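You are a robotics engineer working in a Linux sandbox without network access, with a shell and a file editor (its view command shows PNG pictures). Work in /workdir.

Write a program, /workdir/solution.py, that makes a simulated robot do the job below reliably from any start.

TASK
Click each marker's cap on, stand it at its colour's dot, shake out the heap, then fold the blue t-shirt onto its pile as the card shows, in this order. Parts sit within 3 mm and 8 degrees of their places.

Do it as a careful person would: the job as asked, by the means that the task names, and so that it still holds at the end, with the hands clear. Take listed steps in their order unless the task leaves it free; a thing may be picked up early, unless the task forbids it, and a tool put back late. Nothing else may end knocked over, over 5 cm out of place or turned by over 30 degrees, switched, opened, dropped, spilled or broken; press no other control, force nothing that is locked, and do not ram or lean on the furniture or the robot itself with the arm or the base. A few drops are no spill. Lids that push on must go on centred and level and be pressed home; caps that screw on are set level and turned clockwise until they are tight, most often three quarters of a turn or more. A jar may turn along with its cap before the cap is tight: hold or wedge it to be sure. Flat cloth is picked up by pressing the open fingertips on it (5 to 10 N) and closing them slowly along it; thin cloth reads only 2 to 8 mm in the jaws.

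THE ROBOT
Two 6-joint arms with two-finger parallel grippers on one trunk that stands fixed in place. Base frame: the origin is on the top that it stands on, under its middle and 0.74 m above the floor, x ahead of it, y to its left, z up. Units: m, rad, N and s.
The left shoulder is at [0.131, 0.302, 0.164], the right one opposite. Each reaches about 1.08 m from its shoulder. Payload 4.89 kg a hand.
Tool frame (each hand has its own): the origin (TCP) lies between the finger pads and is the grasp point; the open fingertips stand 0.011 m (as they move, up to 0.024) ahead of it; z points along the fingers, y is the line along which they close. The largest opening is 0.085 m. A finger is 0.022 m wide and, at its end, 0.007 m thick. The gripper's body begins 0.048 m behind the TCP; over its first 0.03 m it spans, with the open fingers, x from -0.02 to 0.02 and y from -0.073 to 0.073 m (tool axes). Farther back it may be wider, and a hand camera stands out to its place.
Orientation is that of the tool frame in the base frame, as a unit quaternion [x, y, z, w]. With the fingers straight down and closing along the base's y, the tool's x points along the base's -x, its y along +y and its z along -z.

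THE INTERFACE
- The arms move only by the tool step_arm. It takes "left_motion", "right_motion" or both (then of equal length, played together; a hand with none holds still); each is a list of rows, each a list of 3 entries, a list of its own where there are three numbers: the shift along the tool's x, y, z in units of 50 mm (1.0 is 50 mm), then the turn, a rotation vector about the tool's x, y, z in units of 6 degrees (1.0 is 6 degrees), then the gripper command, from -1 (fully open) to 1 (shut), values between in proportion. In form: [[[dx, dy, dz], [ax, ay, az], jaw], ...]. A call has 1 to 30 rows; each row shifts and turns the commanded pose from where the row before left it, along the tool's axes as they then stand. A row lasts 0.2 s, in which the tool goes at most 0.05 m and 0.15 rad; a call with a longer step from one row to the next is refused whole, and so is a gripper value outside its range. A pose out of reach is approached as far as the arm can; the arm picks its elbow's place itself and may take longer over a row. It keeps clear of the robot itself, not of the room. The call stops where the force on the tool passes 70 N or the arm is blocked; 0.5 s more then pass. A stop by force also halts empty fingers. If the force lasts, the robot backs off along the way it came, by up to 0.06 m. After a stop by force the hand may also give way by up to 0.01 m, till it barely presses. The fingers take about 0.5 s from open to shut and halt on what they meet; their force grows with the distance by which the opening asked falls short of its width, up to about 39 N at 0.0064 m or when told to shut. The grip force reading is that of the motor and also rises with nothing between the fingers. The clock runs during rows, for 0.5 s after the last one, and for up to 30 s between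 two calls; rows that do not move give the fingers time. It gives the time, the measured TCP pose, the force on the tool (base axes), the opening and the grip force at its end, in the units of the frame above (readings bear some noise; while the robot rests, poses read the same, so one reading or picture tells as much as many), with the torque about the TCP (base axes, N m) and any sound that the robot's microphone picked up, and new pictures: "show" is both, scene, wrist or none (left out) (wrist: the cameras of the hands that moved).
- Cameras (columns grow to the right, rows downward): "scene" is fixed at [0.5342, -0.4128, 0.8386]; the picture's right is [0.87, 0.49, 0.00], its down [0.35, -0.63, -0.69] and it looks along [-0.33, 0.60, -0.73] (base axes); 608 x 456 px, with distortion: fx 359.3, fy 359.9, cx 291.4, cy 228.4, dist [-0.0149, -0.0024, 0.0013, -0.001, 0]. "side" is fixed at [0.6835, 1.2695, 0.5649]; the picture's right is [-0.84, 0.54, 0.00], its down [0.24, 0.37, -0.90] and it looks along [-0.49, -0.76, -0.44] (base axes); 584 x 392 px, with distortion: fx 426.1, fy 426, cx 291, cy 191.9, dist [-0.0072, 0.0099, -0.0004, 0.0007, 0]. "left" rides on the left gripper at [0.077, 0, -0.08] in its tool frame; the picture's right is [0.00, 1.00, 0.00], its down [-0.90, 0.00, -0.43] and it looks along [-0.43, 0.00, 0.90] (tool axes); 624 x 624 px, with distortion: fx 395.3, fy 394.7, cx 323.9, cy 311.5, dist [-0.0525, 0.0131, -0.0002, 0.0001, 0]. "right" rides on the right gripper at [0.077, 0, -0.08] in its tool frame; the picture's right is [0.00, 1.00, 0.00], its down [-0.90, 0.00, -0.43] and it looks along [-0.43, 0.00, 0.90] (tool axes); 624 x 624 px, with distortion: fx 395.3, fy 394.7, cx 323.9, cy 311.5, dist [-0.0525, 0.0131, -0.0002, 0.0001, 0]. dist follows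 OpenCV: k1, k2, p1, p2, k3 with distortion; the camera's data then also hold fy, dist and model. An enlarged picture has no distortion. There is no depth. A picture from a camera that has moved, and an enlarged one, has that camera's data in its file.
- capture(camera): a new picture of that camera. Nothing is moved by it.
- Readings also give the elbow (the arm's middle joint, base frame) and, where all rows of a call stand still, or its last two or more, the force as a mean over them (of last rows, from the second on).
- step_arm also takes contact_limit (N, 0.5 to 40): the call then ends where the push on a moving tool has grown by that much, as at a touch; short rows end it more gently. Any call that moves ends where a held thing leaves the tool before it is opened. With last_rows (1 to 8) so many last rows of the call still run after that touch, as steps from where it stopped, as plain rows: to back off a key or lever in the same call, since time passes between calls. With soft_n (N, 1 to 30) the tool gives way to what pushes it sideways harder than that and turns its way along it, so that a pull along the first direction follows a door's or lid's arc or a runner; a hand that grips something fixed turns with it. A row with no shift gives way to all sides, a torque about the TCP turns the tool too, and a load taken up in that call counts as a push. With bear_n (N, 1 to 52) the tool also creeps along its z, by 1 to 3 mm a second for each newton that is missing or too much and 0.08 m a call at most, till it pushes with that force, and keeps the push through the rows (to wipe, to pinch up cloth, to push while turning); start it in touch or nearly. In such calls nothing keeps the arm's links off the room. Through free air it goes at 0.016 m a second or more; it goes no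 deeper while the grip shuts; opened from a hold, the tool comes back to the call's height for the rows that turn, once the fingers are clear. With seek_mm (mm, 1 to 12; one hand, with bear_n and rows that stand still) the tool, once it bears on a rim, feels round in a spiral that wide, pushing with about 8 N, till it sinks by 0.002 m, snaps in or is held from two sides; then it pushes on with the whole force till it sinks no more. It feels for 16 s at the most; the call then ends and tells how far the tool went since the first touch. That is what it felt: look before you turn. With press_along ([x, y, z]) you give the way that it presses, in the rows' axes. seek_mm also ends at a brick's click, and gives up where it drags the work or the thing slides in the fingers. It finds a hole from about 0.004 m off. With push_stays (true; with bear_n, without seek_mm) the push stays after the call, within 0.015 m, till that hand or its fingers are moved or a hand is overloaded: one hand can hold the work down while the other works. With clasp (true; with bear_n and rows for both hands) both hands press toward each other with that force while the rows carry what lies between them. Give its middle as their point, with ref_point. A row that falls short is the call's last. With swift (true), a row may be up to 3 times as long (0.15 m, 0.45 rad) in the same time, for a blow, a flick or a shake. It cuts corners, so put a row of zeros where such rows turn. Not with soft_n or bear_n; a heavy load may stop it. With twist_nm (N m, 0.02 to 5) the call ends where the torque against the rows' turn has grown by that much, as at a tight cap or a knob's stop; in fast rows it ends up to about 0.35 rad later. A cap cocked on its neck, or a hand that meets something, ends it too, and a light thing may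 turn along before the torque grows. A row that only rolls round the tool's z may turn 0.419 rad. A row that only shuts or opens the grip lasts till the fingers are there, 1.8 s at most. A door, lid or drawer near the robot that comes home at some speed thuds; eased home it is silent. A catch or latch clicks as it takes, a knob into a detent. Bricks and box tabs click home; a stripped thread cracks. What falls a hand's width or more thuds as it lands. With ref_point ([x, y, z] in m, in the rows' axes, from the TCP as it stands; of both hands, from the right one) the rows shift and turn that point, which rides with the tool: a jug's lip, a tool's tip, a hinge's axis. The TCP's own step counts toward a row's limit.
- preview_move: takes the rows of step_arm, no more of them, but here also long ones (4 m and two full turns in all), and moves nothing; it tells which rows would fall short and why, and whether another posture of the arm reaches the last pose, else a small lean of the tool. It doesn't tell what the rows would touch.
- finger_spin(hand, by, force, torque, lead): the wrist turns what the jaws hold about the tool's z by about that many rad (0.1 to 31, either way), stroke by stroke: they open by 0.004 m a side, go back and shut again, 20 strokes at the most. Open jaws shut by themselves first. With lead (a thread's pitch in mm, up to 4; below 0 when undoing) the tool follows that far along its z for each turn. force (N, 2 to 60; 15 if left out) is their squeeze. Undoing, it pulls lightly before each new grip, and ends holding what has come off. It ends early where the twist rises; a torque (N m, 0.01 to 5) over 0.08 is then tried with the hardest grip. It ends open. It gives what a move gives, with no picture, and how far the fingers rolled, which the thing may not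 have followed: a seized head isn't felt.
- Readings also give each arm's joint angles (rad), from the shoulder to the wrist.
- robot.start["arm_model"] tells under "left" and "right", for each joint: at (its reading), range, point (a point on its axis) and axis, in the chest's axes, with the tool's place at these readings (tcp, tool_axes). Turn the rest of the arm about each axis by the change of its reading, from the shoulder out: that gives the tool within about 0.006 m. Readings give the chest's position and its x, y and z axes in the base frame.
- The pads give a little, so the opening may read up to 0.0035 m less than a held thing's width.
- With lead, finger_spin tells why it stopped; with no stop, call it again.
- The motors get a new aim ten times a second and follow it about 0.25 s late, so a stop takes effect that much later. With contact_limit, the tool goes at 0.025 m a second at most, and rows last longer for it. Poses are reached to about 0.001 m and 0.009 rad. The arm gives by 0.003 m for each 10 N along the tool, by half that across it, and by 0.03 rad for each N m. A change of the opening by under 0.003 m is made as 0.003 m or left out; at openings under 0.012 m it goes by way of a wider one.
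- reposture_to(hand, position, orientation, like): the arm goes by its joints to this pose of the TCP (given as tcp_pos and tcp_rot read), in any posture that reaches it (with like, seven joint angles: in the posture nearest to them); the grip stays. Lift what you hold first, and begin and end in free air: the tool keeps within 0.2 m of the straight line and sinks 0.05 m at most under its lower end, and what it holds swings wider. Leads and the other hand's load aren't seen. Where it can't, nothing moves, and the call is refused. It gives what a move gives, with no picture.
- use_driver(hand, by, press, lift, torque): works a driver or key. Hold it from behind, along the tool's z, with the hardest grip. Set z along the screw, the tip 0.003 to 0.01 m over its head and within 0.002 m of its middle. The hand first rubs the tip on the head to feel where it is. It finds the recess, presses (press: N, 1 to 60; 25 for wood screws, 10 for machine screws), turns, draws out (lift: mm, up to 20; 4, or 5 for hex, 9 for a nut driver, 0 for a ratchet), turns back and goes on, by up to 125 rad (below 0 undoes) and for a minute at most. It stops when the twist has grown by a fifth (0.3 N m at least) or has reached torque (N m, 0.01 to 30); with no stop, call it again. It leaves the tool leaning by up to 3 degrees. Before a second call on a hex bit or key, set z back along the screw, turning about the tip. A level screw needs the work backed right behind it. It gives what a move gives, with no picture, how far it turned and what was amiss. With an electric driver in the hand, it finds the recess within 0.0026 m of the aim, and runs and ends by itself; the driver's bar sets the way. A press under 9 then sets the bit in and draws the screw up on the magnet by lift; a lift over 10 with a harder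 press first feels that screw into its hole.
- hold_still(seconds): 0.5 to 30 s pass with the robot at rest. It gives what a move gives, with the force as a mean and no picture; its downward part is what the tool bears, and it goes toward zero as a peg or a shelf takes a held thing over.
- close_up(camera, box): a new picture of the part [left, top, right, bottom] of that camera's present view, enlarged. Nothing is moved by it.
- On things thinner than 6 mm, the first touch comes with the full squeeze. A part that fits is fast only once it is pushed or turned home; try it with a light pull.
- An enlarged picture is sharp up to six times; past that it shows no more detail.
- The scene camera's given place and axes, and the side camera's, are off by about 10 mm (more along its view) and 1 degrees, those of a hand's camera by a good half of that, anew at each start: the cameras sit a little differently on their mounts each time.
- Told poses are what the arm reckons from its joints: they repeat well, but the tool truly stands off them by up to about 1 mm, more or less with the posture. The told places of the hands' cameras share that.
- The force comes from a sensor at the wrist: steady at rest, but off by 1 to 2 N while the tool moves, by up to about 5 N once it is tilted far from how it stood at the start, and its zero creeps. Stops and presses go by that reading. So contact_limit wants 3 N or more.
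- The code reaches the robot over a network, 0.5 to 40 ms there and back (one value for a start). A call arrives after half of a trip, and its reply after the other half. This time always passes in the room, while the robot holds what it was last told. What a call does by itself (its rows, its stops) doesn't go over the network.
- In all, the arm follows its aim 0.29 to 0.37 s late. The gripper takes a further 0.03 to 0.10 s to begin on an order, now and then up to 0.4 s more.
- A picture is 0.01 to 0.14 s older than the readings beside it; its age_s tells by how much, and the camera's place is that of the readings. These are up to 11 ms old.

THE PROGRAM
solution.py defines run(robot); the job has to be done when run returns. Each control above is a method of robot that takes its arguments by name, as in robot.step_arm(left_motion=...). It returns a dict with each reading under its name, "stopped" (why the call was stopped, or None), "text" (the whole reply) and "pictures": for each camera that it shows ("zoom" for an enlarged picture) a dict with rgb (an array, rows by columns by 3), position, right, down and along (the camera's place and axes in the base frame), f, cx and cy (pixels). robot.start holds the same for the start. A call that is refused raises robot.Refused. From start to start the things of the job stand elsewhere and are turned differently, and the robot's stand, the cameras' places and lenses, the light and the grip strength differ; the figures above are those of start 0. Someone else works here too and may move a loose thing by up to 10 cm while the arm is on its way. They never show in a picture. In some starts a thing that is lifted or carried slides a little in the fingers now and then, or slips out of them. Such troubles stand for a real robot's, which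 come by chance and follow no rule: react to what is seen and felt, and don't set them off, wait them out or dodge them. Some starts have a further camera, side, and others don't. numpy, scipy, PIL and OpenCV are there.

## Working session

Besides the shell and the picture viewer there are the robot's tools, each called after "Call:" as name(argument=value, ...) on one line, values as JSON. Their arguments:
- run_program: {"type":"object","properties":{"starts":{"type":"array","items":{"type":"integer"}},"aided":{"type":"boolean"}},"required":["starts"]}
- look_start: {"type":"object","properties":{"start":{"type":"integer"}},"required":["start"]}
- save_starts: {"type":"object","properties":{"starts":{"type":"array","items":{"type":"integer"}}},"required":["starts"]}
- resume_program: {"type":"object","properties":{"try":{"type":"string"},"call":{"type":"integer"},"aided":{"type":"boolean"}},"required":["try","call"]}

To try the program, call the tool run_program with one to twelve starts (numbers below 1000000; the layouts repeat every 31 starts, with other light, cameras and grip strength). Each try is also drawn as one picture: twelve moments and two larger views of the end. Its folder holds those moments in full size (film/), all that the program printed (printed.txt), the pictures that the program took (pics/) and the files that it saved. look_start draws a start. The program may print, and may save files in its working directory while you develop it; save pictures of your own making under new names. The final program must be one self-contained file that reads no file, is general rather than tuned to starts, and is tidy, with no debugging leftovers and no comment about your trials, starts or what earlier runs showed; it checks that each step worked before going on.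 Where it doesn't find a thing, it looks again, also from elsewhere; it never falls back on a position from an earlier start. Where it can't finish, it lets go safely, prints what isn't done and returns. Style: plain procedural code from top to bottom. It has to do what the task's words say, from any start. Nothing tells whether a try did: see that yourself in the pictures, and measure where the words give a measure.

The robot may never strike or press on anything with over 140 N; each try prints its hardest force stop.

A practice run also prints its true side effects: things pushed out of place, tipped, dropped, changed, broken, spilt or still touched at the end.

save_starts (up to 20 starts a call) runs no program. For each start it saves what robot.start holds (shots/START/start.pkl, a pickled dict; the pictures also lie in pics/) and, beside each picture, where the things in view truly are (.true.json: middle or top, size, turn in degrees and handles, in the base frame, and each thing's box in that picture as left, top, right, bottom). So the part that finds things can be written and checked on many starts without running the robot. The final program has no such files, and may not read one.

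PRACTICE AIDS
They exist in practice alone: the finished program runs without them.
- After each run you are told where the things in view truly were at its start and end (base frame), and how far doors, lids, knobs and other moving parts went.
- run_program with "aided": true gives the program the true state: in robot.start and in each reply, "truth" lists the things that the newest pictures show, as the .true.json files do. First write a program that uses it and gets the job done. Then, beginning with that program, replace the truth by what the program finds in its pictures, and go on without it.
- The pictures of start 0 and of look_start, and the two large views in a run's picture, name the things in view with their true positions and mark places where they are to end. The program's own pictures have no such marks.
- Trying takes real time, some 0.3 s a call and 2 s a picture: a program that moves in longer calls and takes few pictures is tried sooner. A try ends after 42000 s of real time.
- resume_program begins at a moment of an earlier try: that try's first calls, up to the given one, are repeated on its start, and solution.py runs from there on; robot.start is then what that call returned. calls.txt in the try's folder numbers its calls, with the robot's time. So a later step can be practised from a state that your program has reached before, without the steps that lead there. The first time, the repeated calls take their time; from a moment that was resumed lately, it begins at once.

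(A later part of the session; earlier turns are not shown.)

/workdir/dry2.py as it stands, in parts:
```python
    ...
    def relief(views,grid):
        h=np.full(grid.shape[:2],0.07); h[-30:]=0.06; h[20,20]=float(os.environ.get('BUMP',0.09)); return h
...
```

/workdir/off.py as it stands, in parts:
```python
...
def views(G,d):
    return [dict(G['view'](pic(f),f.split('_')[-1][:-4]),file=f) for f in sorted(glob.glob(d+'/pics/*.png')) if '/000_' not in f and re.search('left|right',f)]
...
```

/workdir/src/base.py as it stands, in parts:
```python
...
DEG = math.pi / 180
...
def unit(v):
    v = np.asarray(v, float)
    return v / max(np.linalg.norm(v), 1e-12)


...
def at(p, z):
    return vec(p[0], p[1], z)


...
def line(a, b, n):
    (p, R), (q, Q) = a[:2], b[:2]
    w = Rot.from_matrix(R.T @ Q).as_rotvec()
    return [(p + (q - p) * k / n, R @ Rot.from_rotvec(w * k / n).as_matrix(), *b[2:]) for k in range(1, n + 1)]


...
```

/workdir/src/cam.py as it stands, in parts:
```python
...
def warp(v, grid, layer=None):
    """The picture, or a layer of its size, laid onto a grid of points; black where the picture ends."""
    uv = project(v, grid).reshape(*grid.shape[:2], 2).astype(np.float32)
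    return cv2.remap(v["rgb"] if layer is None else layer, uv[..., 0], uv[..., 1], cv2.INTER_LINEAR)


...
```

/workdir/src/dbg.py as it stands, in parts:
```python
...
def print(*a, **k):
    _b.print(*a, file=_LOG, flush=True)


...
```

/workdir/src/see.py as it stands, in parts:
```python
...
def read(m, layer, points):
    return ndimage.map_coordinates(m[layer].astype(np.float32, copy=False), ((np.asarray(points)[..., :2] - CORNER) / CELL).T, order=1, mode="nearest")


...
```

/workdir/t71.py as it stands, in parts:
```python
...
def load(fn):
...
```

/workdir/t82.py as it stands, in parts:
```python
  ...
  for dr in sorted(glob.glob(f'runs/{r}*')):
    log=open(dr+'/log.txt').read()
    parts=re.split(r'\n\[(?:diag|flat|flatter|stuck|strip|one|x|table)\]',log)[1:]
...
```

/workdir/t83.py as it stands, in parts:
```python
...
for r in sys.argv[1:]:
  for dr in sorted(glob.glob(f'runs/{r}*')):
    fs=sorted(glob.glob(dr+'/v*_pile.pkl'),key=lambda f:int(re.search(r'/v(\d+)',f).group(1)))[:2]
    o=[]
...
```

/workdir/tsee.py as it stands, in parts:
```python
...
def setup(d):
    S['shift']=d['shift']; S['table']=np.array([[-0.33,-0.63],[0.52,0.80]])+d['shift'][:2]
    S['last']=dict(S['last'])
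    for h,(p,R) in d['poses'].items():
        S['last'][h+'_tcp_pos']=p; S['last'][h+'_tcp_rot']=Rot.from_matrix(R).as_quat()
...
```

View /workdir/tmp/a.png

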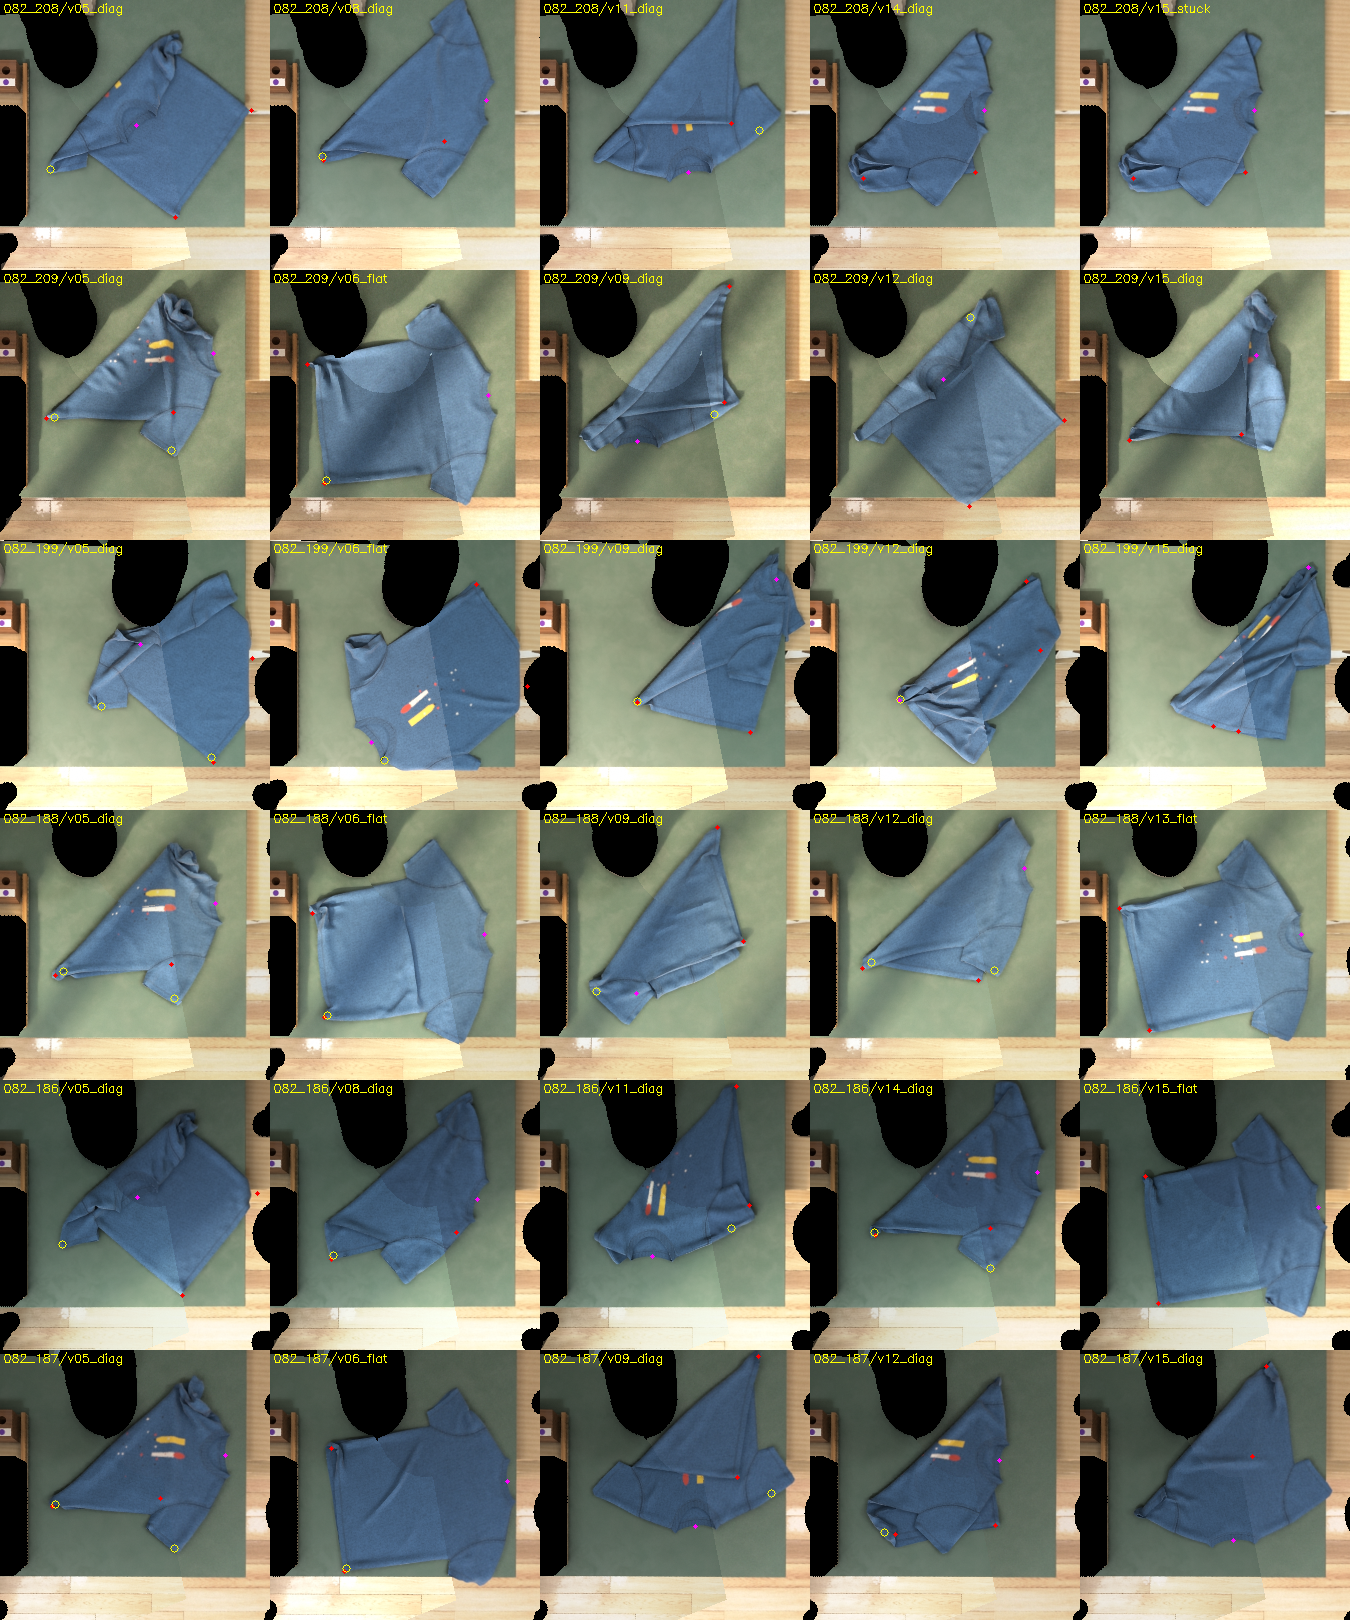

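```bash
cd /workdir && cp src/shirt.py src/shirt_v9.py && ls runs/*/v*.pkl | sed 's/.*v[0-9]*_//' | sort | uniq -c | sort -rn | head -30; ls runs/081_start159/ runs/081_start159/pics | head -80; cat t71.py tsee.py
```

```text
    287 flat.pkl
    285 hang.pkl
    282 mouth.pkl
    275 tail.pkl
    269 diag.pkl
    261 carry.pkl
    258 heap.pkl
    214 bare.pkl
    184 pile.pkl
    156 survey.pkl
    116 stereo.pkl
     80 strip.pkl
     78 one.pkl
     77 dragged.pkl
     66 stuck.pkl
     61 flatter.pkl
     15 lost.pkl
     12 half.pkl
     12 barestereo.pkl
      9 after.pkl
      7 diag_hang.pkl
      4 table.pkl
      2 lifted.pkl
      1 side.pkl
runs/081_start159/:
calls.txt
film
film.png
log.txt
oblique.png
pics
printed.txt
sheet.png
solution.py
v01_bare.pkl
v02_heap.pkl
v03_hang.pkl
v04_tail.pkl
v05_diag.pkl
v06_flat.pkl
v07_flatter.pkl
v08_flatter.pkl
v09_flat.pkl
v10_flat.pkl
v11_flatter.pkl
v12_one.pkl
v13_strip.pkl
v14_bare.pkl
v15_dragged.pkl
v16_pile.pkl
v17_pile.pkl
v18_stuck.pkl
v19_stereo.pkl
v20_stuck.pkl
v21_stereo.pkl
v22_hang.pkl
v23_tail.pkl
v24_diag.pkl

runs/081_start159/pics:
000_left.json
000_left.png
000_right.json
000_right.png
000_scene.json
000_scene.png
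000_side.json
000_side.png
003_right.json
003_right.png
006_right.json
006_right.png
008_right.json
008_right.png
012_left.json
012_left.png
014_left.json
014_left.png
017_left.json
017_left.png
019_left.json
019_left.png
023_right.json
023_right.png
026_left.json
026_left.png
039_right.json
039_right.png
043_right.json
043_right.png
063_left.json
063_left.png
066_right.json
066_right.png
086_left.json
086_left.png
089_right.json
089_right.png
109_left.json
109_left.png
113_right.json
113_right.png
133_left.json
133_left.png
import sys, os, glob, pickle, numpy as np
from fake import Fake
from scipy.spatial.transform import Rotation as Rot
np.set_printoptions(precision=3,suppress=True,linewidth=200)
def load(fn):
    n=int(fn.split('start')[1].split('/')[0]); G={}
    exec(open('solution.py').read(),G)
    f=Fake(n%31,G); f.thick=0.007; G['begin'](f); S=G['S']; G['prepare']()
    d=pickle.load(open(fn,'rb'))
    for h,(p,R) in d['poses'].items(): f.r[h+'_tcp_pos']=p.tolist(); f.r[h+'_tcp_rot']=Rot.from_matrix(R).as_quat().tolist()
    S['last']=f.r
    G['film']=G['keep']=G['truth']=lambda *a: None
    G['say']=lambda t='': print('  ',t)
    G['print']=lambda *a: None
    return G,G['old_map'](fn[5:])
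if __name__=='__main__':
    G,m=load(sys.argv[1]); hand=sys.argv[2]
    play=G['play']
    def p2(paths,**k):
        print('call',{h:len(p) for h,p in paths.items()})
        for i,(p,R,*_) in enumerate(paths.get(hand,[])):
            c=G['arm'](hand,p,R)[2]; x,y,z=c.T; r=G['ARM_RADII']
            b=np.hypot(np.hypot(x-0.06,np.abs(y)-0.42),np.maximum(z-0.18,0))-r-0.072
            t=np.hypot(x,y)-r
            if b[20:].min()<0.06 or t.min()<0.07: print('   ',i+1,p,R[:,2],R[:,0],'base',20+b[20:].argmin(),b[20:].min().round(3),b[34:].round(3),'trunk',t.argmin(),t.min().round(3),z[t.argmin()].round(2))
        return play(paths,**k)
    G['play']=p2
    class Done(Exception): pass
    def stop(*a): raise Done
    G[sys.argv[3]]=stop
    st,*facts=next(G['next_steps'](m,[]))
    try: st(*facts)
    except Done: pass
import sys, pickle, numpy as np, time, glob, cv2
from tools import sheet
G={}
exec(''.join(open('src/'+f).read() for f in ['base.py','kin.py','cam.py','rods.py','markers.py','cloth.py','see.py','shirt.py']),G)
globals().update(G)
np.set_printoptions(precision=3,suppress=True,linewidth=200)
class R_: start=pickle.load(open('shots/0/start.pkl','rb'))
begin(R_)
def setup(d):
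    S['shift']=d['shift']; S['table']=np.array([[-0.33,-0.63],[0.52,0.80]])+d['shift'][:2]
    S['last']=dict(S['last'])
    for h,(p,R) in d['poses'].items():
        S['last'][h+'_tcp_pos']=p; S['last'][h+'_tcp_rot']=Rot.from_matrix(R).as_quat()
def draw(m,marks=(),text='',box=None):
    im=np.ascontiguousarray(m['rgb'][:,:,::-1]); im[(np.abs(m['outside'])<0.0012)&m['seen']]=(255,255,255)
    for pts,col in marks:
        for p in np.reshape(pts,(-1,3)): cv2.circle(im,tuple(((p[:2]-CORNER)/CELL).round().astype(int)[::-1].tolist()),1,col,-1)
    lo=((np.array(box or [-0.1,0.18])+[0,S['shift'][1]]-CORNER)/CELL).astype(int)
    im=im[lo[0]:lo[0]+360,lo[1]:lo[1]+340].copy()
    for k,t in enumerate(text.split('\n')): cv2.putText(im,t,(3,13+14*k),0,0.42,(0,255,255),1)
    return im
if __name__=='__main__':
    ims=[]
    for f in [f for a in sys.argv[1:] for f in sorted(glob.glob(a))]:
        d=pickle.load(open(f,'rb')); setup(d)
        views=d.get('views') or [dict(d['v'],hidden=hidden_in(d['v'],True))]
        t=time.time(); m=cloth_map(views,0.003); t1=time.time()
        if m is None: print(f,'none'); continue
        res=[(match(m,*side_piece(s)),s) for s in (1,-1)]
        (lie,miss),s=max(res,key=lambda r:agreement(r[0][1],0.008))
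        e=outline([1,-1])[0]; l2,m2=refine(m,lie,e)
        txt=f"{f[5:].replace('start','')[:-4]} s{s} {[round(agreement(r[0][1],0.008),2) for r in res]}\nflat {agreement(m2,0.012):.2f} print {print_area(m)*1e4:.0f} ang {lie[2]/DEG:.0f}"
        print(txt.replace('\n',' '),f'{t1-t:.1f} {time.time()-t1:.1f}')
        ims.append(draw(m,[(on_shirt(lie,*e.T),(0,0,255))],txt))
    sheet(ims,'tmp/a.png',4,340)
```

```bash
cd /workdir && cat src/base.py src/kin.py src/cam.py
```

```text
import itertools
import math
import numpy as np
import cv2
from scipy import ndimage
from scipy.optimize import least_squares
from scipy.spatial.transform import Rotation as Rot

HANDS = ("left", "right")
X, Y, Z = np.eye(3)
DEG = math.pi / 180
OTHER = {"left": "right", "right": "left"}
OPEN = 0.085
ARM_BASE = np.array([0.06, -0.42, 0.164])
CAMERA = np.array([0.077, 0.0, -0.08])
COLOURS = ("red", "yellow", "green", "purple")
BLOCK_TOP = 0.049
S = {}


class Stuck(Exception):
    pass


def attempt(step, *facts):
    """Does a step that may fail, and tells whether it went through."""
    try:
        step(*facts)
    except Stuck as trouble:
        print(f"Setback: {trouble}.")
        failed(trouble)  #D
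        return False
    return True


def unit(v):
    v = np.asarray(v, float)
    return v / max(np.linalg.norm(v), 1e-12)


def vec(x, y, z):
    return np.array([x, y, z], float)


def at(p, z):
    return vec(p[0], p[1], z)


def flat(angle):
    return vec(math.cos(angle), math.sin(angle), 0)


def spin(axis, angle):
    return cv2.Rodrigues(unit(axis) * angle)[0]


def frame(z, y):
    z = unit(z)
    y = np.asarray(y, float)
    y = unit(y - z * (y @ z))
    return np.column_stack([np.cross(y, z), y, z])


def tool(heading=0.0, tilt=0.0):
    """Fingers leaning from straight down toward the heading (degrees); the camera rides on the heading's side."""
    return spin(Z, heading * DEG) @ spin(Y, -tilt * DEG) @ frame(-Z, -Y)


def begin(robot):
    S.update(robot=robot, last=robot.start, heard="", rods={}, held={}, failures=0, dice=np.random.default_rng(0), shift=np.zeros(3), jaw={h: -1.0 for h in HANDS}, mount={h: np.zeros(6) for h in HANDS},
             table=np.array([[-0.28, -0.53], [0.52, 0.95]]))
    S["block moved"], S["pile moved"] = np.zeros((2, 3))


def call(name, **kw):
    try:
        reply = getattr(S["robot"], name)(**kw)
    except S["robot"].Refused as refusal:
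        raise Stuck(f"a call was refused: {refusal}")
    if "left_tcp_pos" in reply:
        S["last"], S["heard"] = reply, reply.get("heard") or S["heard"]
    return reply


def pose(hand):
    r = S["last"]
    return np.array(r[hand + "_tcp_pos"], float), Rot.from_quat(r[hand + "_tcp_rot"]).as_matrix()


def opening(hand):
    return S["last"][hand + "_gripper_width"]


def force(hand):
    return np.array(S["last"][hand + "_contact_force"], float)


def jaw_of(width):
    return float(np.clip(1 - 2 * width / OPEN, -1, 1))


def tip_ahead(width):
    return float(np.interp(width, [0, 0.02, 0.04, 0.06, OPEN], [0.0235, 0.024, 0.022, 0.018, 0.010]))


def line(a, b, n):
    (p, R), (q, Q) = a[:2], b[:2]
    w = Rot.from_matrix(R.T @ Q).as_rotvec()
    return [(p + (q - p) * k / n, R @ Rot.from_rotvec(w * k / n).as_matrix(), *b[2:]) for k in range(1, n + 1)]


def rows_between(a, b, step, turn):
    return int(max(1, math.ceil(np.linalg.norm(b[0] - a[0]) / step), math.ceil(Rot.from_matrix(a[1].T @ b[1]).magnitude() / turn)))


def play(paths, **kw):
    count = max(len(p) for p in paths.values())
    rows = {}
    for hand, path in paths.items():
        path = list(path) + [path[-1]] * (count - len(path))
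        p, R = pose(hand)
        rows[hand] = []
        for q, Q, *width in path:
            if width:
                S["jaw"][hand] = jaw_of(width[0])
            rows[hand].append([(R.T @ (q - p) / 0.05).tolist(), (Rot.from_matrix(R.T @ Q).as_rotvec() / (6 * DEG)).tolist(), S["jaw"][hand]])
            p, R = q, Q
    for i in range(0, count, 30):
        reply = call("step_arm", **{h + "_motion": r[i:i + 30] for h, r in rows.items()}, **kw)
        if reply["stopped"] and "contact_limit" in kw:
            return reply
        if reply["stopped"]:
            raise Stuck("a move was stopped: " + reply["stopped"])
    if "out of reach" in reply["text"] and any(np.linalg.norm(pose(h)[0] - path[-1][0]) > 0.012 for h, path in paths.items()):
        raise Stuck("an arm fell short of its goal")
    return reply


def through(stops, step=0.048, turn=0.145):
    """Rows for both hands through a list of stops; each stop maps hands to (place, axes[, opening])."""
    hands = [h for h in HANDS if any(h in s for s in stops)]
    now = {h: pose(h) for h in hands}
    paths = {h: [] for h in hands}
    for stop in stops:
        goal = {h: (np.array(stop[h][0], float), *stop[h][1:]) if h in stop else now[h][:2] for h in hands}
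        n = max(rows_between(now[h], goal[h], stop.get("step", step), turn) for h in hands)
        for h in hands:
            paths[h] += line(now[h], goal[h], max(n, stop.get("rows", 1)))
        now = goal
    return paths


def go(*stops, step=0.048, turn=0.145, **kw):
    goal = {h: kw.pop(h) for h in HANDS if h in kw}
    return play(through(list(stops) or [goal], step, turn), **kw)


FIXED = np.array([[[0.085, -0.217, 0], [0.485, 0.213, 0.009]], [[0.083, -0.217, 0], [0.487, -0.206, 0.021]], [[0.083, 0.202, 0], [0.487, 0.213, 0.021]],
                  [[0.093, 0.023, 0], [0.161, 0.193, BLOCK_TOP]], [[0.22, -0.032, 0], [0.475, 0.19, 0.052]]])
# For each part of an arm, from the shoulder to the fingers: its count of spheres, their radius, and the radius that the robot itself keeps clear.
LINKS = np.array([(3, 0.074, 0.093), (8, 0.06, 0.072), (2, 0.064, 0.089), (10, 0.048, 0.05), (4, 0.046, 0.053), (2, 0.046, 0.053), (6, 0.044, 0.043),
                  (2, 0.028, 0.022), (2, 0.018, 0.018), (1, 0.012, 0.03)])
ARM_RADII, GUARD_RADII = np.repeat(LINKS[:, 1:], LINKS[:, 0].astype(int), axis=0).T
OWN_GUARDS = GUARD_RADII[:, None] + GUARD_RADII
GUARDS = OWN_GUARDS + 0.005
GUARDS[:29, [34, -1]] += 0.028
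GUARDS = np.maximum(GUARDS, GUARDS.T)
OWN_GUARDS[26] += 0.009
FOOT_GUARDS = ARM_RADII + 0.072
FOOT_GUARDS[[34, -1]] += 0.039


def dot(a, b):
    return (a * b).sum(-1, keepdims=True)


def arm(hand, p, R):
    """The arm's posture for tool poses: its last joint's angle, its margin to the joint limits, and the middles of spheres that cover it."""
    mirror = vec(1, 1 if hand == "right" else -1, 1)
    x, y, z, p = R[..., 0] * mirror, R[..., 1] * mirror, R[..., 2] * mirror, p * mirror
    wrist = p - 0.242 * z
    to_x, to_y = dot(wrist - ARM_BASE, X), dot(wrist - ARM_BASE, Y)
    swing = np.arctan2(to_y, to_x) - np.arcsin(np.minimum(1.0, 0.134 / np.hypot(to_x, to_y)))
    out, side = np.cos(swing) * X + np.sin(swing) * Y, np.cos(swing) * Y - np.sin(swing) * X
    link = np.cross(z, side)
    link = link / np.sqrt(dot(link, link) + 1e-12)
    knuckle = wrist - 0.1 * link
    far, high = dot(knuckle - ARM_BASE, out), dot(knuckle - ARM_BASE, Z)
    bend = np.arccos(np.clip((far ** 2 + high ** 2 - 0.425 ** 2 - 0.392 ** 2) / (2 * 0.425 * 0.392), -1, 1))
    lift = np.arctan2(far, high) - np.arctan2(0.392 * np.sin(bend), 0.425 + 0.392 * np.cos(bend))
    pitch = lift + bend + np.arctan2(dot(link, Z), dot(link, out))
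    roll = np.arctan2(dot(x, np.cross(link, z)), -dot(x, link))
    margins = [bend - 0.3, 2.8 - bend, lift + 1.6, pitch + 1.1, 4.7 - pitch, np.arccos(np.minimum(np.abs(dot(z, side)), 1)) - 0.3, 3.0 - np.abs(roll),
               swing + 2.85, np.hypot(to_x, to_y) - 0.15]
    upper = np.sin(lift) * out + np.cos(lift) * Z
    elbow = ARM_BASE + 0.425 * upper
    links = [(ARM_BASE + 0.065 * side, ARM_BASE + 0.143 * side), (ARM_BASE - 0.035 * upper + 0.149 * side, elbow + 0.01 * upper + 0.1 * side),
             (elbow - 0.01 * upper + 0.08 * side, elbow - 0.028 * upper + 0.16 * side), (elbow + 0.005 * side, knuckle - 0.13 * side), (knuckle - 0.135 * side, knuckle - 0.01 * side),
             (knuckle + 0.025 * link, knuckle + 0.068 * link), (wrist - 0.025 * z, wrist + 0.16 * z), (p + 0.04 * x - 0.10 * z, p + 0.08 * x - 0.095 * z),
             (p - 0.055 * y - 0.052 * z, p + 0.055 * y - 0.052 * z), (p, p)]
    middles = np.concatenate([np.linspace(a, b, int(n), axis=-2) for (a, b), n in zip(links, LINKS[:, 0])], axis=-2) * mirror
    return roll[..., 0] * mirror[1], np.min(margins, axis=0)[..., 0], middles


def hand_balls(p, R, width):
    """Spheres that cover the fingers, the gripper's body and its camera."""
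    tip, half = tip_ahead(width), width / 2
    finger = [(x * (0.011 - r), half + r, tip - back, r) for back, r in [(0.0036, 0.0036), (0.011, 0.004), (0.02, 0.006), (0.032, 0.008)] for x in (-1, 0, 1)]
    finger += [(0, half + 0.016, tip - 0.05, 0.014), (0, 0.04 + 0.3 * half, -0.055, 0.02), (0, 0.02, -0.07, 0.022)]
    balls = np.array(finger + [(x, -y, z, r) for x, y, z, r in finger] + [(0, 0, -0.11, 0.044), (0, 0, -0.16, 0.044), (0.08, 0, -0.09, 0.028), (0.05, 0, -0.10, 0.025)])
    return p[..., None, :] + balls[:, :3] @ np.swapaxes(R, -1, -2), balls[:, 3]


def boxes():
    placed = FIXED + S["shift"]
    placed[3] += S["block moved"]
    placed[4] += S["pile moved"]
    return placed


def clutter(centres, radii, but=(), tall=False):
    """How far these spheres keep from the table and from what is on it, or only from the tall things."""
    x, y, z = np.moveaxis(centres, -1, 0)
    outside = np.maximum(boxes()[:, 0] - centres[..., None, :], centres[..., None, :] - boxes()[:, 1])
    far = [(np.linalg.norm(np.maximum(outside, 0), axis=-1) + np.minimum(outside.max(-1), 0)).min(-1)]
    if not tall:
        far += [z + 0.04 * (y > S["table"][1, 1] + radii), np.hypot(x, y) - np.where(z < 0.14, 0.056, 0.03), np.hypot(x - ARM_BASE[0], np.abs(y) + ARM_BASE[1]) - 0.08]
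    for key, rod in S["rods"].items():
        if key not in but and (rod["kind"] == "standing" or not tall):
            reach = rod["length"] / 2 - 0.005
            along = np.clip(dot(centres - rod["centre"], rod["axis"]), -reach, reach + 0.03 * (rod["kind"] == "marker"))
            far.append(np.linalg.norm(centres - rod["centre"] - along * rod["axis"], axis=-1) - 0.01)
    return (np.min(far, axis=0) - radii).min(-1)


def apart(c, d, guards=GUARDS):
    """The gap between two sets of spheres; by default, those of the two arms."""
    squares = dot(c, c) + np.swapaxes(dot(d, d), -1, -2) - 2 * c @ np.swapaxes(d, -1, -2)
    return (np.sqrt(np.maximum(squares, 0)) - guards).min((-1, -2))


def gaps(margin, c):
    """How far an arm keeps from its limits, the walls, the table, the things on it, itself and the robot's fixed parts."""
    (x, y, z), r, (low, high) = np.moveaxis(c[..., :-1, :], -1, 0), ARM_RADII[:-1], S["table"]
    bases = np.hypot(np.hypot(c[..., 0] - ARM_BASE[0], np.abs(c[..., 1]) + ARM_BASE[1]), np.maximum(c[..., 2] - 0.18, 0)) - FOOT_GUARDS
    around = np.min([x - low[0], y - low[1], z + 0.04 * (y > high[1] + r), np.hypot(x, y) - np.where(z - r / 2 < 0.12, 0.055, 0.028)], axis=0) - r
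    itself = apart(c[..., 26:, :], c[..., :11, :], OWN_GUARDS[26:, :11])
    return np.min([margin / 2, around.min(-1), bases[..., 20:].min(-1), clutter(c[..., :-1, :], r, tall=True), itself], axis=0)


def room(hand, p, R, other=None):
    _, margin, c = arm(hand, p, R)
    return np.minimum(gaps(margin, c), apart(c, arm(OTHER[hand], *(other or pose(OTHER[hand]))[:2])[2]))


def stacked(poses):
    return np.array([q[0] for q in poses]), np.array([q[1] for q in poses])


def sweep(hand, a, b, n):
    """n poses from a to b on a straight line; the tool rolls the way round that its last joint allows."""
    (p, R), (q, Q) = a[:2], b[:2]
    first, last = arm(hand, p, R)[0], arm(hand, q, Q)[0]
    lean = np.cross(R[:, 2], Q[:, 2])
    angle = math.atan2(np.linalg.norm(lean), R[:, 2] @ Q[:, 2])
    parts = np.arange(1, n + 1) / n
    poses = [(p + (q - p) * t, spin(lean, angle * t) @ R) for t in parts]
    rolls = first + (last - first) * parts - arm(hand, *stacked(poses))[0]
    return [(place, axes @ spin(Z, roll), *b[2:]) for (place, axes), roll in zip(poses, rolls)]


def route(hand, now, stops):
    """Rows from a pose through the stops, short enough for the tool's speed."""
    path = []
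    for stop in stops:
        n = rows_between(now, stop, 0.048, 0.14)
        while True:
            leg = sweep(hand, now, stop, n)
            if all(rows_between(a, b, 0.049, 0.148) == 1 for a, b in zip([now] + leg, leg)) or n > 90:
                break
            n += max(1, n // 4)
        path, now = path + leg, stop
    return path


def leeway(hand, poses, other):
    """For each pose, the room that the arm has and how far the hand, with a rod that it holds, keeps from the things on the table."""
    p, R = stacked(poses)
    free = np.minimum(room(hand, p, R, other), clutter(*hand_balls(p, R, max(opening(hand), *poses[-1][2:], 0))))
    if hand in S["held"]:
        free = np.minimum(free, clutter(p[:, None] + np.linspace(*ends(S["held"][hand]), 8) @ np.swapaxes(R, 1, 2), 0.012))
    return free


def free_way(hand, start, goal, other, high):
    """Rows through free air between two poses: straight if there is room, else by ever wider detours. None if there is no way."""
    enough = min(0.015, max(leeway(hand, [start, goal], other).min(), 0) - 0.003)
    best, dice, (halfway, axes) = (enough - 0.008, None), np.random.default_rng(0), sweep(hand, start, goal[:2], 2)[0]
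    for wide in [0, *np.linspace(0.04, 0.45, 150)]:
        level, back = high + dice.uniform(0, wide / 2), dice.choice([0, min(wide, 0.1)])
        first, last = ([(at(p - back * R[:, 2], level), R, *width)] * bool(p[2] < level - 0.002) for p, R, *width in (start[:2], goal))
        place = halfway + wide * unit(dice.normal(size=3))
        middle = [(at(place, max(place[2], level)), spin(dice.normal(size=3), dice.uniform(0, 1.5 * wide)) @ axes)] * bool(wide)
        if wide and leeway(hand, middle, other)[0] < enough:
            continue
        path = route(hand, start, first + middle + last + [goal])
        best = max(best, (leeway(hand, path, other).min(), path), key=lambda b: b[0])
        if best[0] >= enough:
            break
    return best[1]


def travel(hand, p, R, *width, high=0.0):
    path = free_way(hand, pose(hand), (np.array(p, float), R, *width), pose(OTHER[hand]), high)
    if path is None:
        raise Stuck(f"the {hand} arm finds no free way")
    return play({hand: path})


def rest():
    return vec(0.42, -0.06, 0.28) + S["shift"], tool(130, 10)


def approach(goals):
    """The hands through free air to their poses: together if there is room, else one after the other."""
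    paths = {h: route(h, pose(h), [g]) for h, g in goals.items()}
    if len(paths) == 2:
        count = max(len(p) for p in paths.values())
        paths = {h: p + p[-1:] * (count - len(p)) for h, p in paths.items()}
        if min(leeway(h, paths[h], stacked(paths[OTHER[h]])).min() for h in HANDS) > 0.01:
            return play(paths)
    moves = sorted(goals.items(), key=lambda move: -min(room(move[0], *move[1][:2]), 0.03))
    for order in [moves, moves[::-1], [("right", rest())] + sorted(moves, key=lambda move: move[0])][:len(moves) * 2 - 1]:
        now, paths = {h: pose(h) for h in HANDS}, []
        for hand, goal in order:
            paths.append(room(hand, *goal[:2], now[OTHER[hand]]) > 0 and free_way(hand, now[hand], goal, now[OTHER[hand]], 0.08))
            now[hand] = goal
            if not paths[-1]:
                break
        else:
            return [play({hand: path}) for (hand, _), path in zip(order, paths)]
    raise Stuck("the arms find no free way")


def view(picture, hand):
    """A hand camera's picture with its lens, its told place, and the tool's axes when it was taken."""
    u, _, vt = np.linalg.svd(np.column_stack([picture["right"], picture["down"], picture["along"]]))
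    lens = np.array([[picture["f"], 0, picture["cx"]], [0, picture.get("fy", picture["f"]), picture["cy"]], [0, 0, 1.0]])
    v = {"hand": hand, "rgb": picture["rgb"], "lens": lens, "dist": np.array(picture.get("dist", np.zeros(5)), float),
         "told": (np.array(picture["position"], float), u @ vt)}
    return mounted(v, S["mount"][hand])


def mounted(v, mount):
    place, axes = v["told"]
    return dict(v, place=place + axes @ mount[:3], axes=axes @ cv2.Rodrigues(mount[3:])[0])


def snap(hand):
    return view(S["robot"].capture(camera=hand)["pictures"][hand], hand)


def project(v, points):
    local = (np.reshape(points, (-1, 3)) - v["place"]) @ v["axes"]
    xy = local[:, :2] / np.maximum(local[:, 2:], 1e-3)
    r2 = np.minimum((xy ** 2).sum(1, keepdims=True), 2.0)
    k1, k2, p1, p2, _ = v["dist"]
    x, y = xy[:, :1], xy[:, 1:]
    xy = xy * (1 + k1 * r2 + k2 * r2 ** 2) + np.hstack([2 * p1 * x * y + p2 * (r2 + 2 * x * x), p1 * (r2 + 2 * y * y) + 2 * p2 * x * y]) * (r2 < 2)
    return xy * v["lens"][[0, 1], [0, 1]] + v["lens"][:2, 2]


def rays(v, pixels):
    n = cv2.undistortPoints(np.array(pixels, float).reshape(-1, 1, 2), v["lens"], v["dist"]).reshape(-1, 2)
    return np.column_stack([n, np.ones(len(n))]) @ v["axes"].T


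def on_level(v, pixels, z):
    d = rays(v, pixels)
    return v["place"] + d * (z - v["place"][2]) / d[:, 2:]


def warp(v, grid, layer=None):
    """The picture, or a layer of its size, laid onto a grid of points; black where the picture ends."""
    uv = project(v, grid).reshape(*grid.shape[:2], 2).astype(np.float32)
    return cv2.remap(v["rgb"] if layer is None else layer, uv[..., 0], uv[..., 1], cv2.INTER_LINEAR)


def sample(v, points):
    return warp(v, np.reshape(points, (1, -1, 3)))[0].astype(float)


def aim(target, R, distance, across=0.0, up=0.0):
    """The tool pose from which its camera sees the target clear of the fingers."""
    return np.array(target, float) - R @ (CAMERA + distance * unit([up - 0.17, across, 1])), R


def chroma(rgb):
    logs = np.log(np.asarray(rgb, np.float32) + 6)
    return logs[..., 0] - logs[..., 1], logs[..., 2] - logs[..., 1]


def tinted(rgb, colour):
    a, b = chroma(rgb)
    tests = {"red": (a + 0.6 * b > 0.45) & (b < 0.15), "yellow": (a + b < np.interp(rgb[..., 1], [180, 235], [-0.48, -0.28])) & (a > -0.1),
             "green": (a + 0.5 * b < -0.55) & (a < -0.2) & (b < -0.15), "purple": (b > 0.28) & (a > 0.12),
             "blue": (b > 0.08) & (b - a > 0.3) & (a < 0), "white": (np.abs(a - 0.03) < 0.13) & (np.abs(b + 0.04) < 0.2)}
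    return tests[colour] & (np.max(rgb, axis=-1) > (70 if colour == "white" else 22))


def blobs(v, colour):
    """The pixels of each patch of that colour."""
    mask = ndimage.binary_opening(tinted(cv2.GaussianBlur(v["rgb"], (0, 0), 0.7), colour))
    labels, _ = ndimage.label(ndimage.binary_fill_holes(ndimage.binary_closing(mask)))
    found = [np.argwhere(labels[box] == k + 1)[:, ::-1] + [box[1].start, box[0].start] for k, box in enumerate(ndimage.find_objects(labels))]
    return [b for b in found if len(b) > 25]


def ring(centre, axis, radius, n=16):
    u = unit(np.cross(axis, Z if abs(axis[2]) < 0.9 else X))
    t = np.arange(n)[:, None] * 2 * math.pi / n
    return centre + radius * (np.cos(t) * u + np.sin(t) * np.cross(axis, u))


def find_dots(v):
    """The pixel of each colour's dot: a small round patch on a white strip."""
    dots = {}
    for colour in COLOURS:
        for blob in blobs(v, colour):
            points = on_level(v, blob, BLOCK_TOP)
            middle, spread = points.mean(0), np.sqrt(np.linalg.eigvalsh(np.cov(points[:, :2].T)))
            whole = blob.min() > 1 and blob.max() < len(v["rgb"]) - 2
            if whole and 0.002 < spread[0] and spread[1] < min(0.0045, 1.25 * spread[0]):
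                if tinted(sample(v, ring(middle, Z, 0.0095)), "white").mean() > 0.5:
                    dots[colour] = project(v, middle)[0]
    return dots


def fit_mounts(views):
    """Where the hand cameras truly sit and where the dots are, from several views of the dots."""
    seen = [(v, find_dots(v)) for v in views]
    first = [np.median([on_level(v, d[c], BLOCK_TOP)[0] for v, d in seen if c in d], axis=0) for c in COLOURS]

    def misses(x):
        mounts, dots = dict(zip(HANDS, x[:12].reshape(2, 6))), dict(zip(COLOURS, x[12:].reshape(4, 3)))
        out = [(project(mounted(v, mounts[v["hand"]]), dots[c])[0] - d[c]) / 0.7 for v, d in seen for c in d]
        return np.concatenate(out + [x[:12] / np.tile([0.005, 0.005, 0.012] + [0.01] * 3, 2), (x[14::3] - BLOCK_TOP) / 0.001])

    fit = least_squares(misses, np.r_[np.zeros(12), np.ravel(first)], x_scale=0.01, loss="soft_l1", f_scale=2.0)
    S["mount"] = dict(zip(HANDS, fit.x[:12].reshape(2, 6)))
    S["dots"] = dict(zip(COLOURS, fit.x[12:].reshape(4, 3)))
    return float(np.sqrt(np.mean(fit.fun ** 2)))
```

```bash
cd /workdir && ls runs/*/v*half.pkl | head -3; cat > t85.py <<'E'
"""stereo maps on a wide grid"""
from tsee import *
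ims=[]
for f in [f for a in sys.argv[1:] for f in sorted(glob.glob(a))]:
    d=pickle.load(open(f,'rb')); setup(d); views=d['views']; c=np.array([0.35,0.081,0])+d['shift']
    g=np.dstack([*(c[:2,None,None]+np.mgrid[-0.145:0.145:0.001,-0.145:0.145:0.001]),np.zeros((290,290))])
    h=relief(views,g)
    a=warp(views[1],g+h[...,None]*Z)[:,:,::-1]; b=cv2.applyColorMap(np.clip((h-0.04)/0.06*255,0,255).astype(np.uint8),cv2.COLORMAP_TURBO)
    im=np.ascontiguousarray(np.hstack([a,b])); cv2.putText(im,f[5:-4],(3,12),0,0.4,(0,255,255),1); ims.append(im); print(f,len(views))
W=3; ims+=[np.zeros_like(ims[0])]*(-len(ims)%W)
cv2.imwrite('tmp/a.png',np.vstack([np.hstack(ims[i:i+W]) for i in range(0,len(ims),W)]))
E
python - <<'E'
import pickle,glob
f=sorted(glob.glob('/workdir/runs/*/v*half.pkl'))[0]
d=pickle.load(open(f,'rb')); print(d.keys(), len(d.get('views',[])))
E
```

```text
runs/020_start33/v03_half.pkl
runs/052_start0/v02_half.pkl
runs/055_start0/v02_half.pkl
dict_keys(['views', 'v', 'truth', 'shift', 'mount', 'poses']) 2
```

```bash
cd /workdir && python t85.py $(for d in runs/081*; do ls $d/v*_stereo.pkl | head -1; done) | tail -1
```

```text
runs/081_start184/v13_stereo.pkl 3
```

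View /workdir/tmp/a.png

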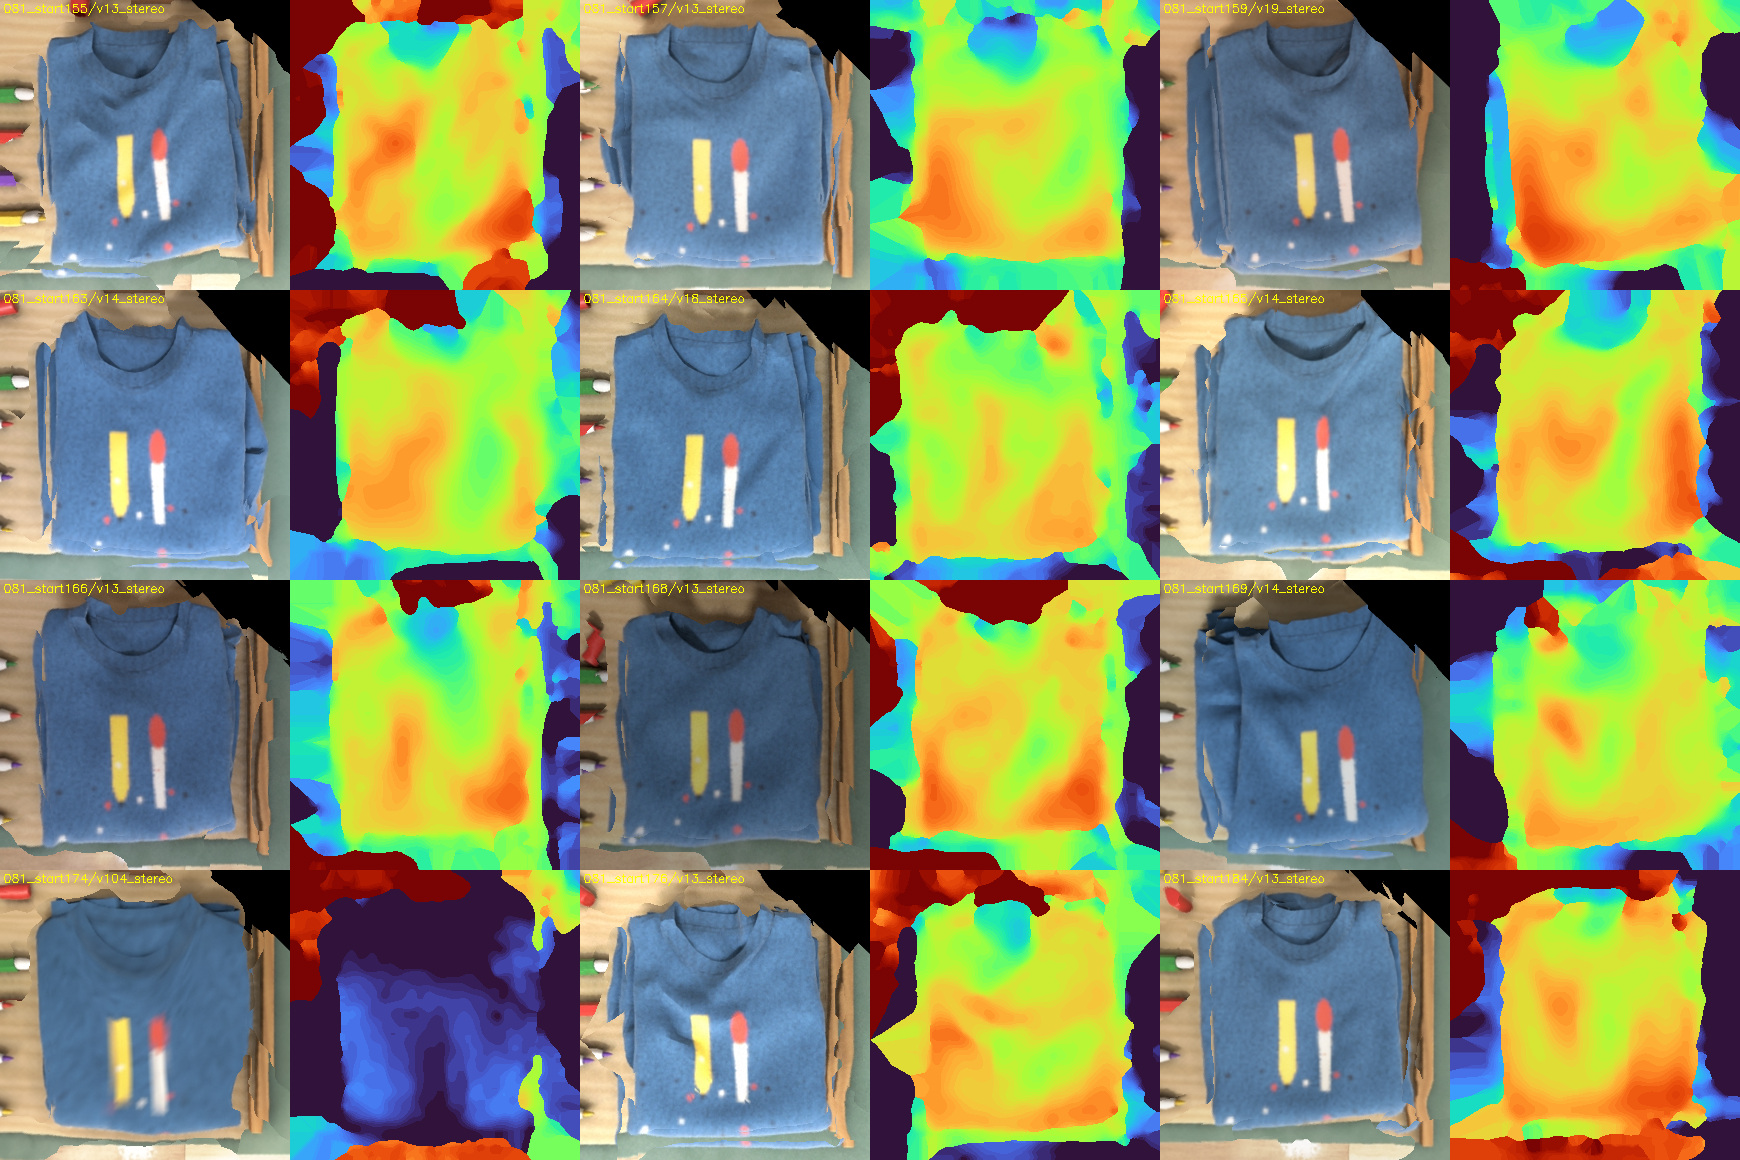

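```bash
cd /workdir && cat > t86.py <<'E'
"""half-fold with the planned grip"""
from tsee import *
import re,os
n=400; ims=[]
for r in sys.argv[1:]:
  for dr in sorted(glob.glob(f'runs/{r}*')):
    fs=sorted(glob.glob(dr+'/v*_pile.pkl'),key=lambda f:int(re.search(r'/v(\d+)',f).group(1)))[:2]
    if len(fs)<2: continue
    log=open(dr+'/log.txt').read()
    q=re.search(r'\[on\] t=.*?\| l (\[.*?\]).*?\| r (\[.*?\])',log); L,R=np.array(eval(q[1])),np.array(eval(q[2]))
    sides=re.findall(r'-?[\d.]+(?=\))',re.search(r'\nsides (.*)',log)[1]); col=re.search(r'\ncollar (.*)',log)[1]
    d=pickle.load(open(fs[0],'rb')); setup(d); t=d['truth']; v=d['v']; c=np.array([0.35,0.081,0])+d['shift']
    t2=pickle.load(open(fs[1],'rb'))['truth']
    half=0.18; c2=c-[0,0.04,0]
    g=np.dstack([*np.meshgrid(c2[0]+np.linspace(-half,half,n),c2[1]+np.linspace(-half,half,n),indexing='ij'),np.full((n,n),0.062)])
    im=np.ascontiguousarray(warp(v,g)[:,:,::-1]); px=lambda p: tuple(int(x) for x in (((np.array(p[:2])-c2[:2])/half/2+0.5)*n)[::-1])
    mid=(L+R)/2; out=unit(at(L-R,0)); up=np.cross(Z,out); up*=np.sign(up[1])
    for s in (-1,1): cv2.line(im,px(mid+s*0.1*out),px(mid+s*0.1*out-0.21*up),(0,255,255),1)
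    if t: cv2.circle(im,px(t['neck']),2,(255,0,255),-1)
    cv2.putText(im,dr[5:].replace('start',''),(3,12),0,0.4,(0,255,255),1); ims.append(im)
    print(dr[5:],'grip',((mid-c)*1e3).round()[:2],round(math.atan2(up[1],up[0])/DEG),'sides',[round(float(s)*1e3) for s in sides],'final',t2 and ((np.array(t2['centre'])-c)*1e3).round()[:2], [round(float(x),3) for x in re.findall(r'-?\d+\.\d+(?:e-?\d+)?',col)], 'cam', ((v['place']-c)*1e3).round())
W=4; ims+=[np.zeros((n,n,3),np.uint8)]*(-len(ims)%W)
cv2.imwrite('tmp/a.png',np.vstack([np.hstack(ims[i:i+W]) for i in range(0,len(ims),W)]))
E
python t86.py 081
```

```text
081_start155 grip [ 2. 38.] 94 sides [-89, 98] final [ 6. -2.] [0.473, -0.01, 95.005, 0.002, 0.473, -0.01] cam [ 23. -24. 453.]
081_start157 grip [ 0. 36.] 93 sides [-105, 87] final [ 8. -0.] [0.473, 0.002, 90.0, 0.001, 0.477, -0.003] cam [ 26. -35. 449.]
081_start159 grip [-13.  37.] 98 sides [-96, 102] final [11. 10.] [0.478, -0.034, 95.123, 0.002, 0.477, -0.034] cam [ 21. -38. 451.]
081_start163 grip [-11.  36.] 96 sides [-113, 86] final [9. 7.] [0.476, -0.013, 95.005, 0.002, 0.475, -0.014] cam [ 19. -35. 444.]
081_start164 grip [13. 35.] 92 sides [-90, 100] final [ 14. -14.] [0.47, 0.011, 94.337, 0.003, 0.467, 0.008] cam [ 26. -29. 457.]
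081_start165 grip [-7. 38.] 95 sides [-99, 91] final [-0.  4.] [0.472, -0.016, 96.0, 0.002, 0.473, -0.018] cam [ 20. -32. 455.]
081_start166 grip [ 9. 36.] 92 sides [-94, 96] final [ 3. -5.] [0.467, 0.008, 91.081, 0.002, 0.466, 0.007] cam [ 16. -38. 458.]
081_start168 grip [ 3. 36.] 92 sides [-98, 98] final [ 5. -7.] [0.467, -0.001, 92.0, 0.002, 0.468, -0.001] cam [ 20. -30. 455.]
081_start169 grip [-10.  38.] 96 sides [-97, 98] final [13. 15.] [0.472, -0.025, 95.061, 0.001, 0.474, -0.025] cam [ 20. -37. 446.]
081_start174 grip [-9. 38.] 95 sides [-100, 90] final [ 1. 12.] [0.469, -0.016, 94.0, 0.002, 0.47, -0.019] cam [ 20. -32. 444.]
081_start176 grip [-5. 37.] 96 sides [-99, 88] final [10.  0.] [0.473, -0.01, 95.123, 0.003, 0.471, -0.011] cam [ 23. -31. 438.]
081_start184 grip [ 1. 38.] 94 sides [-91, 96] final [3. 0.] [0.461, -0.006, 95.102, 0.003, 0.461, -0.007] cam [ 17. -26. 457.]
```

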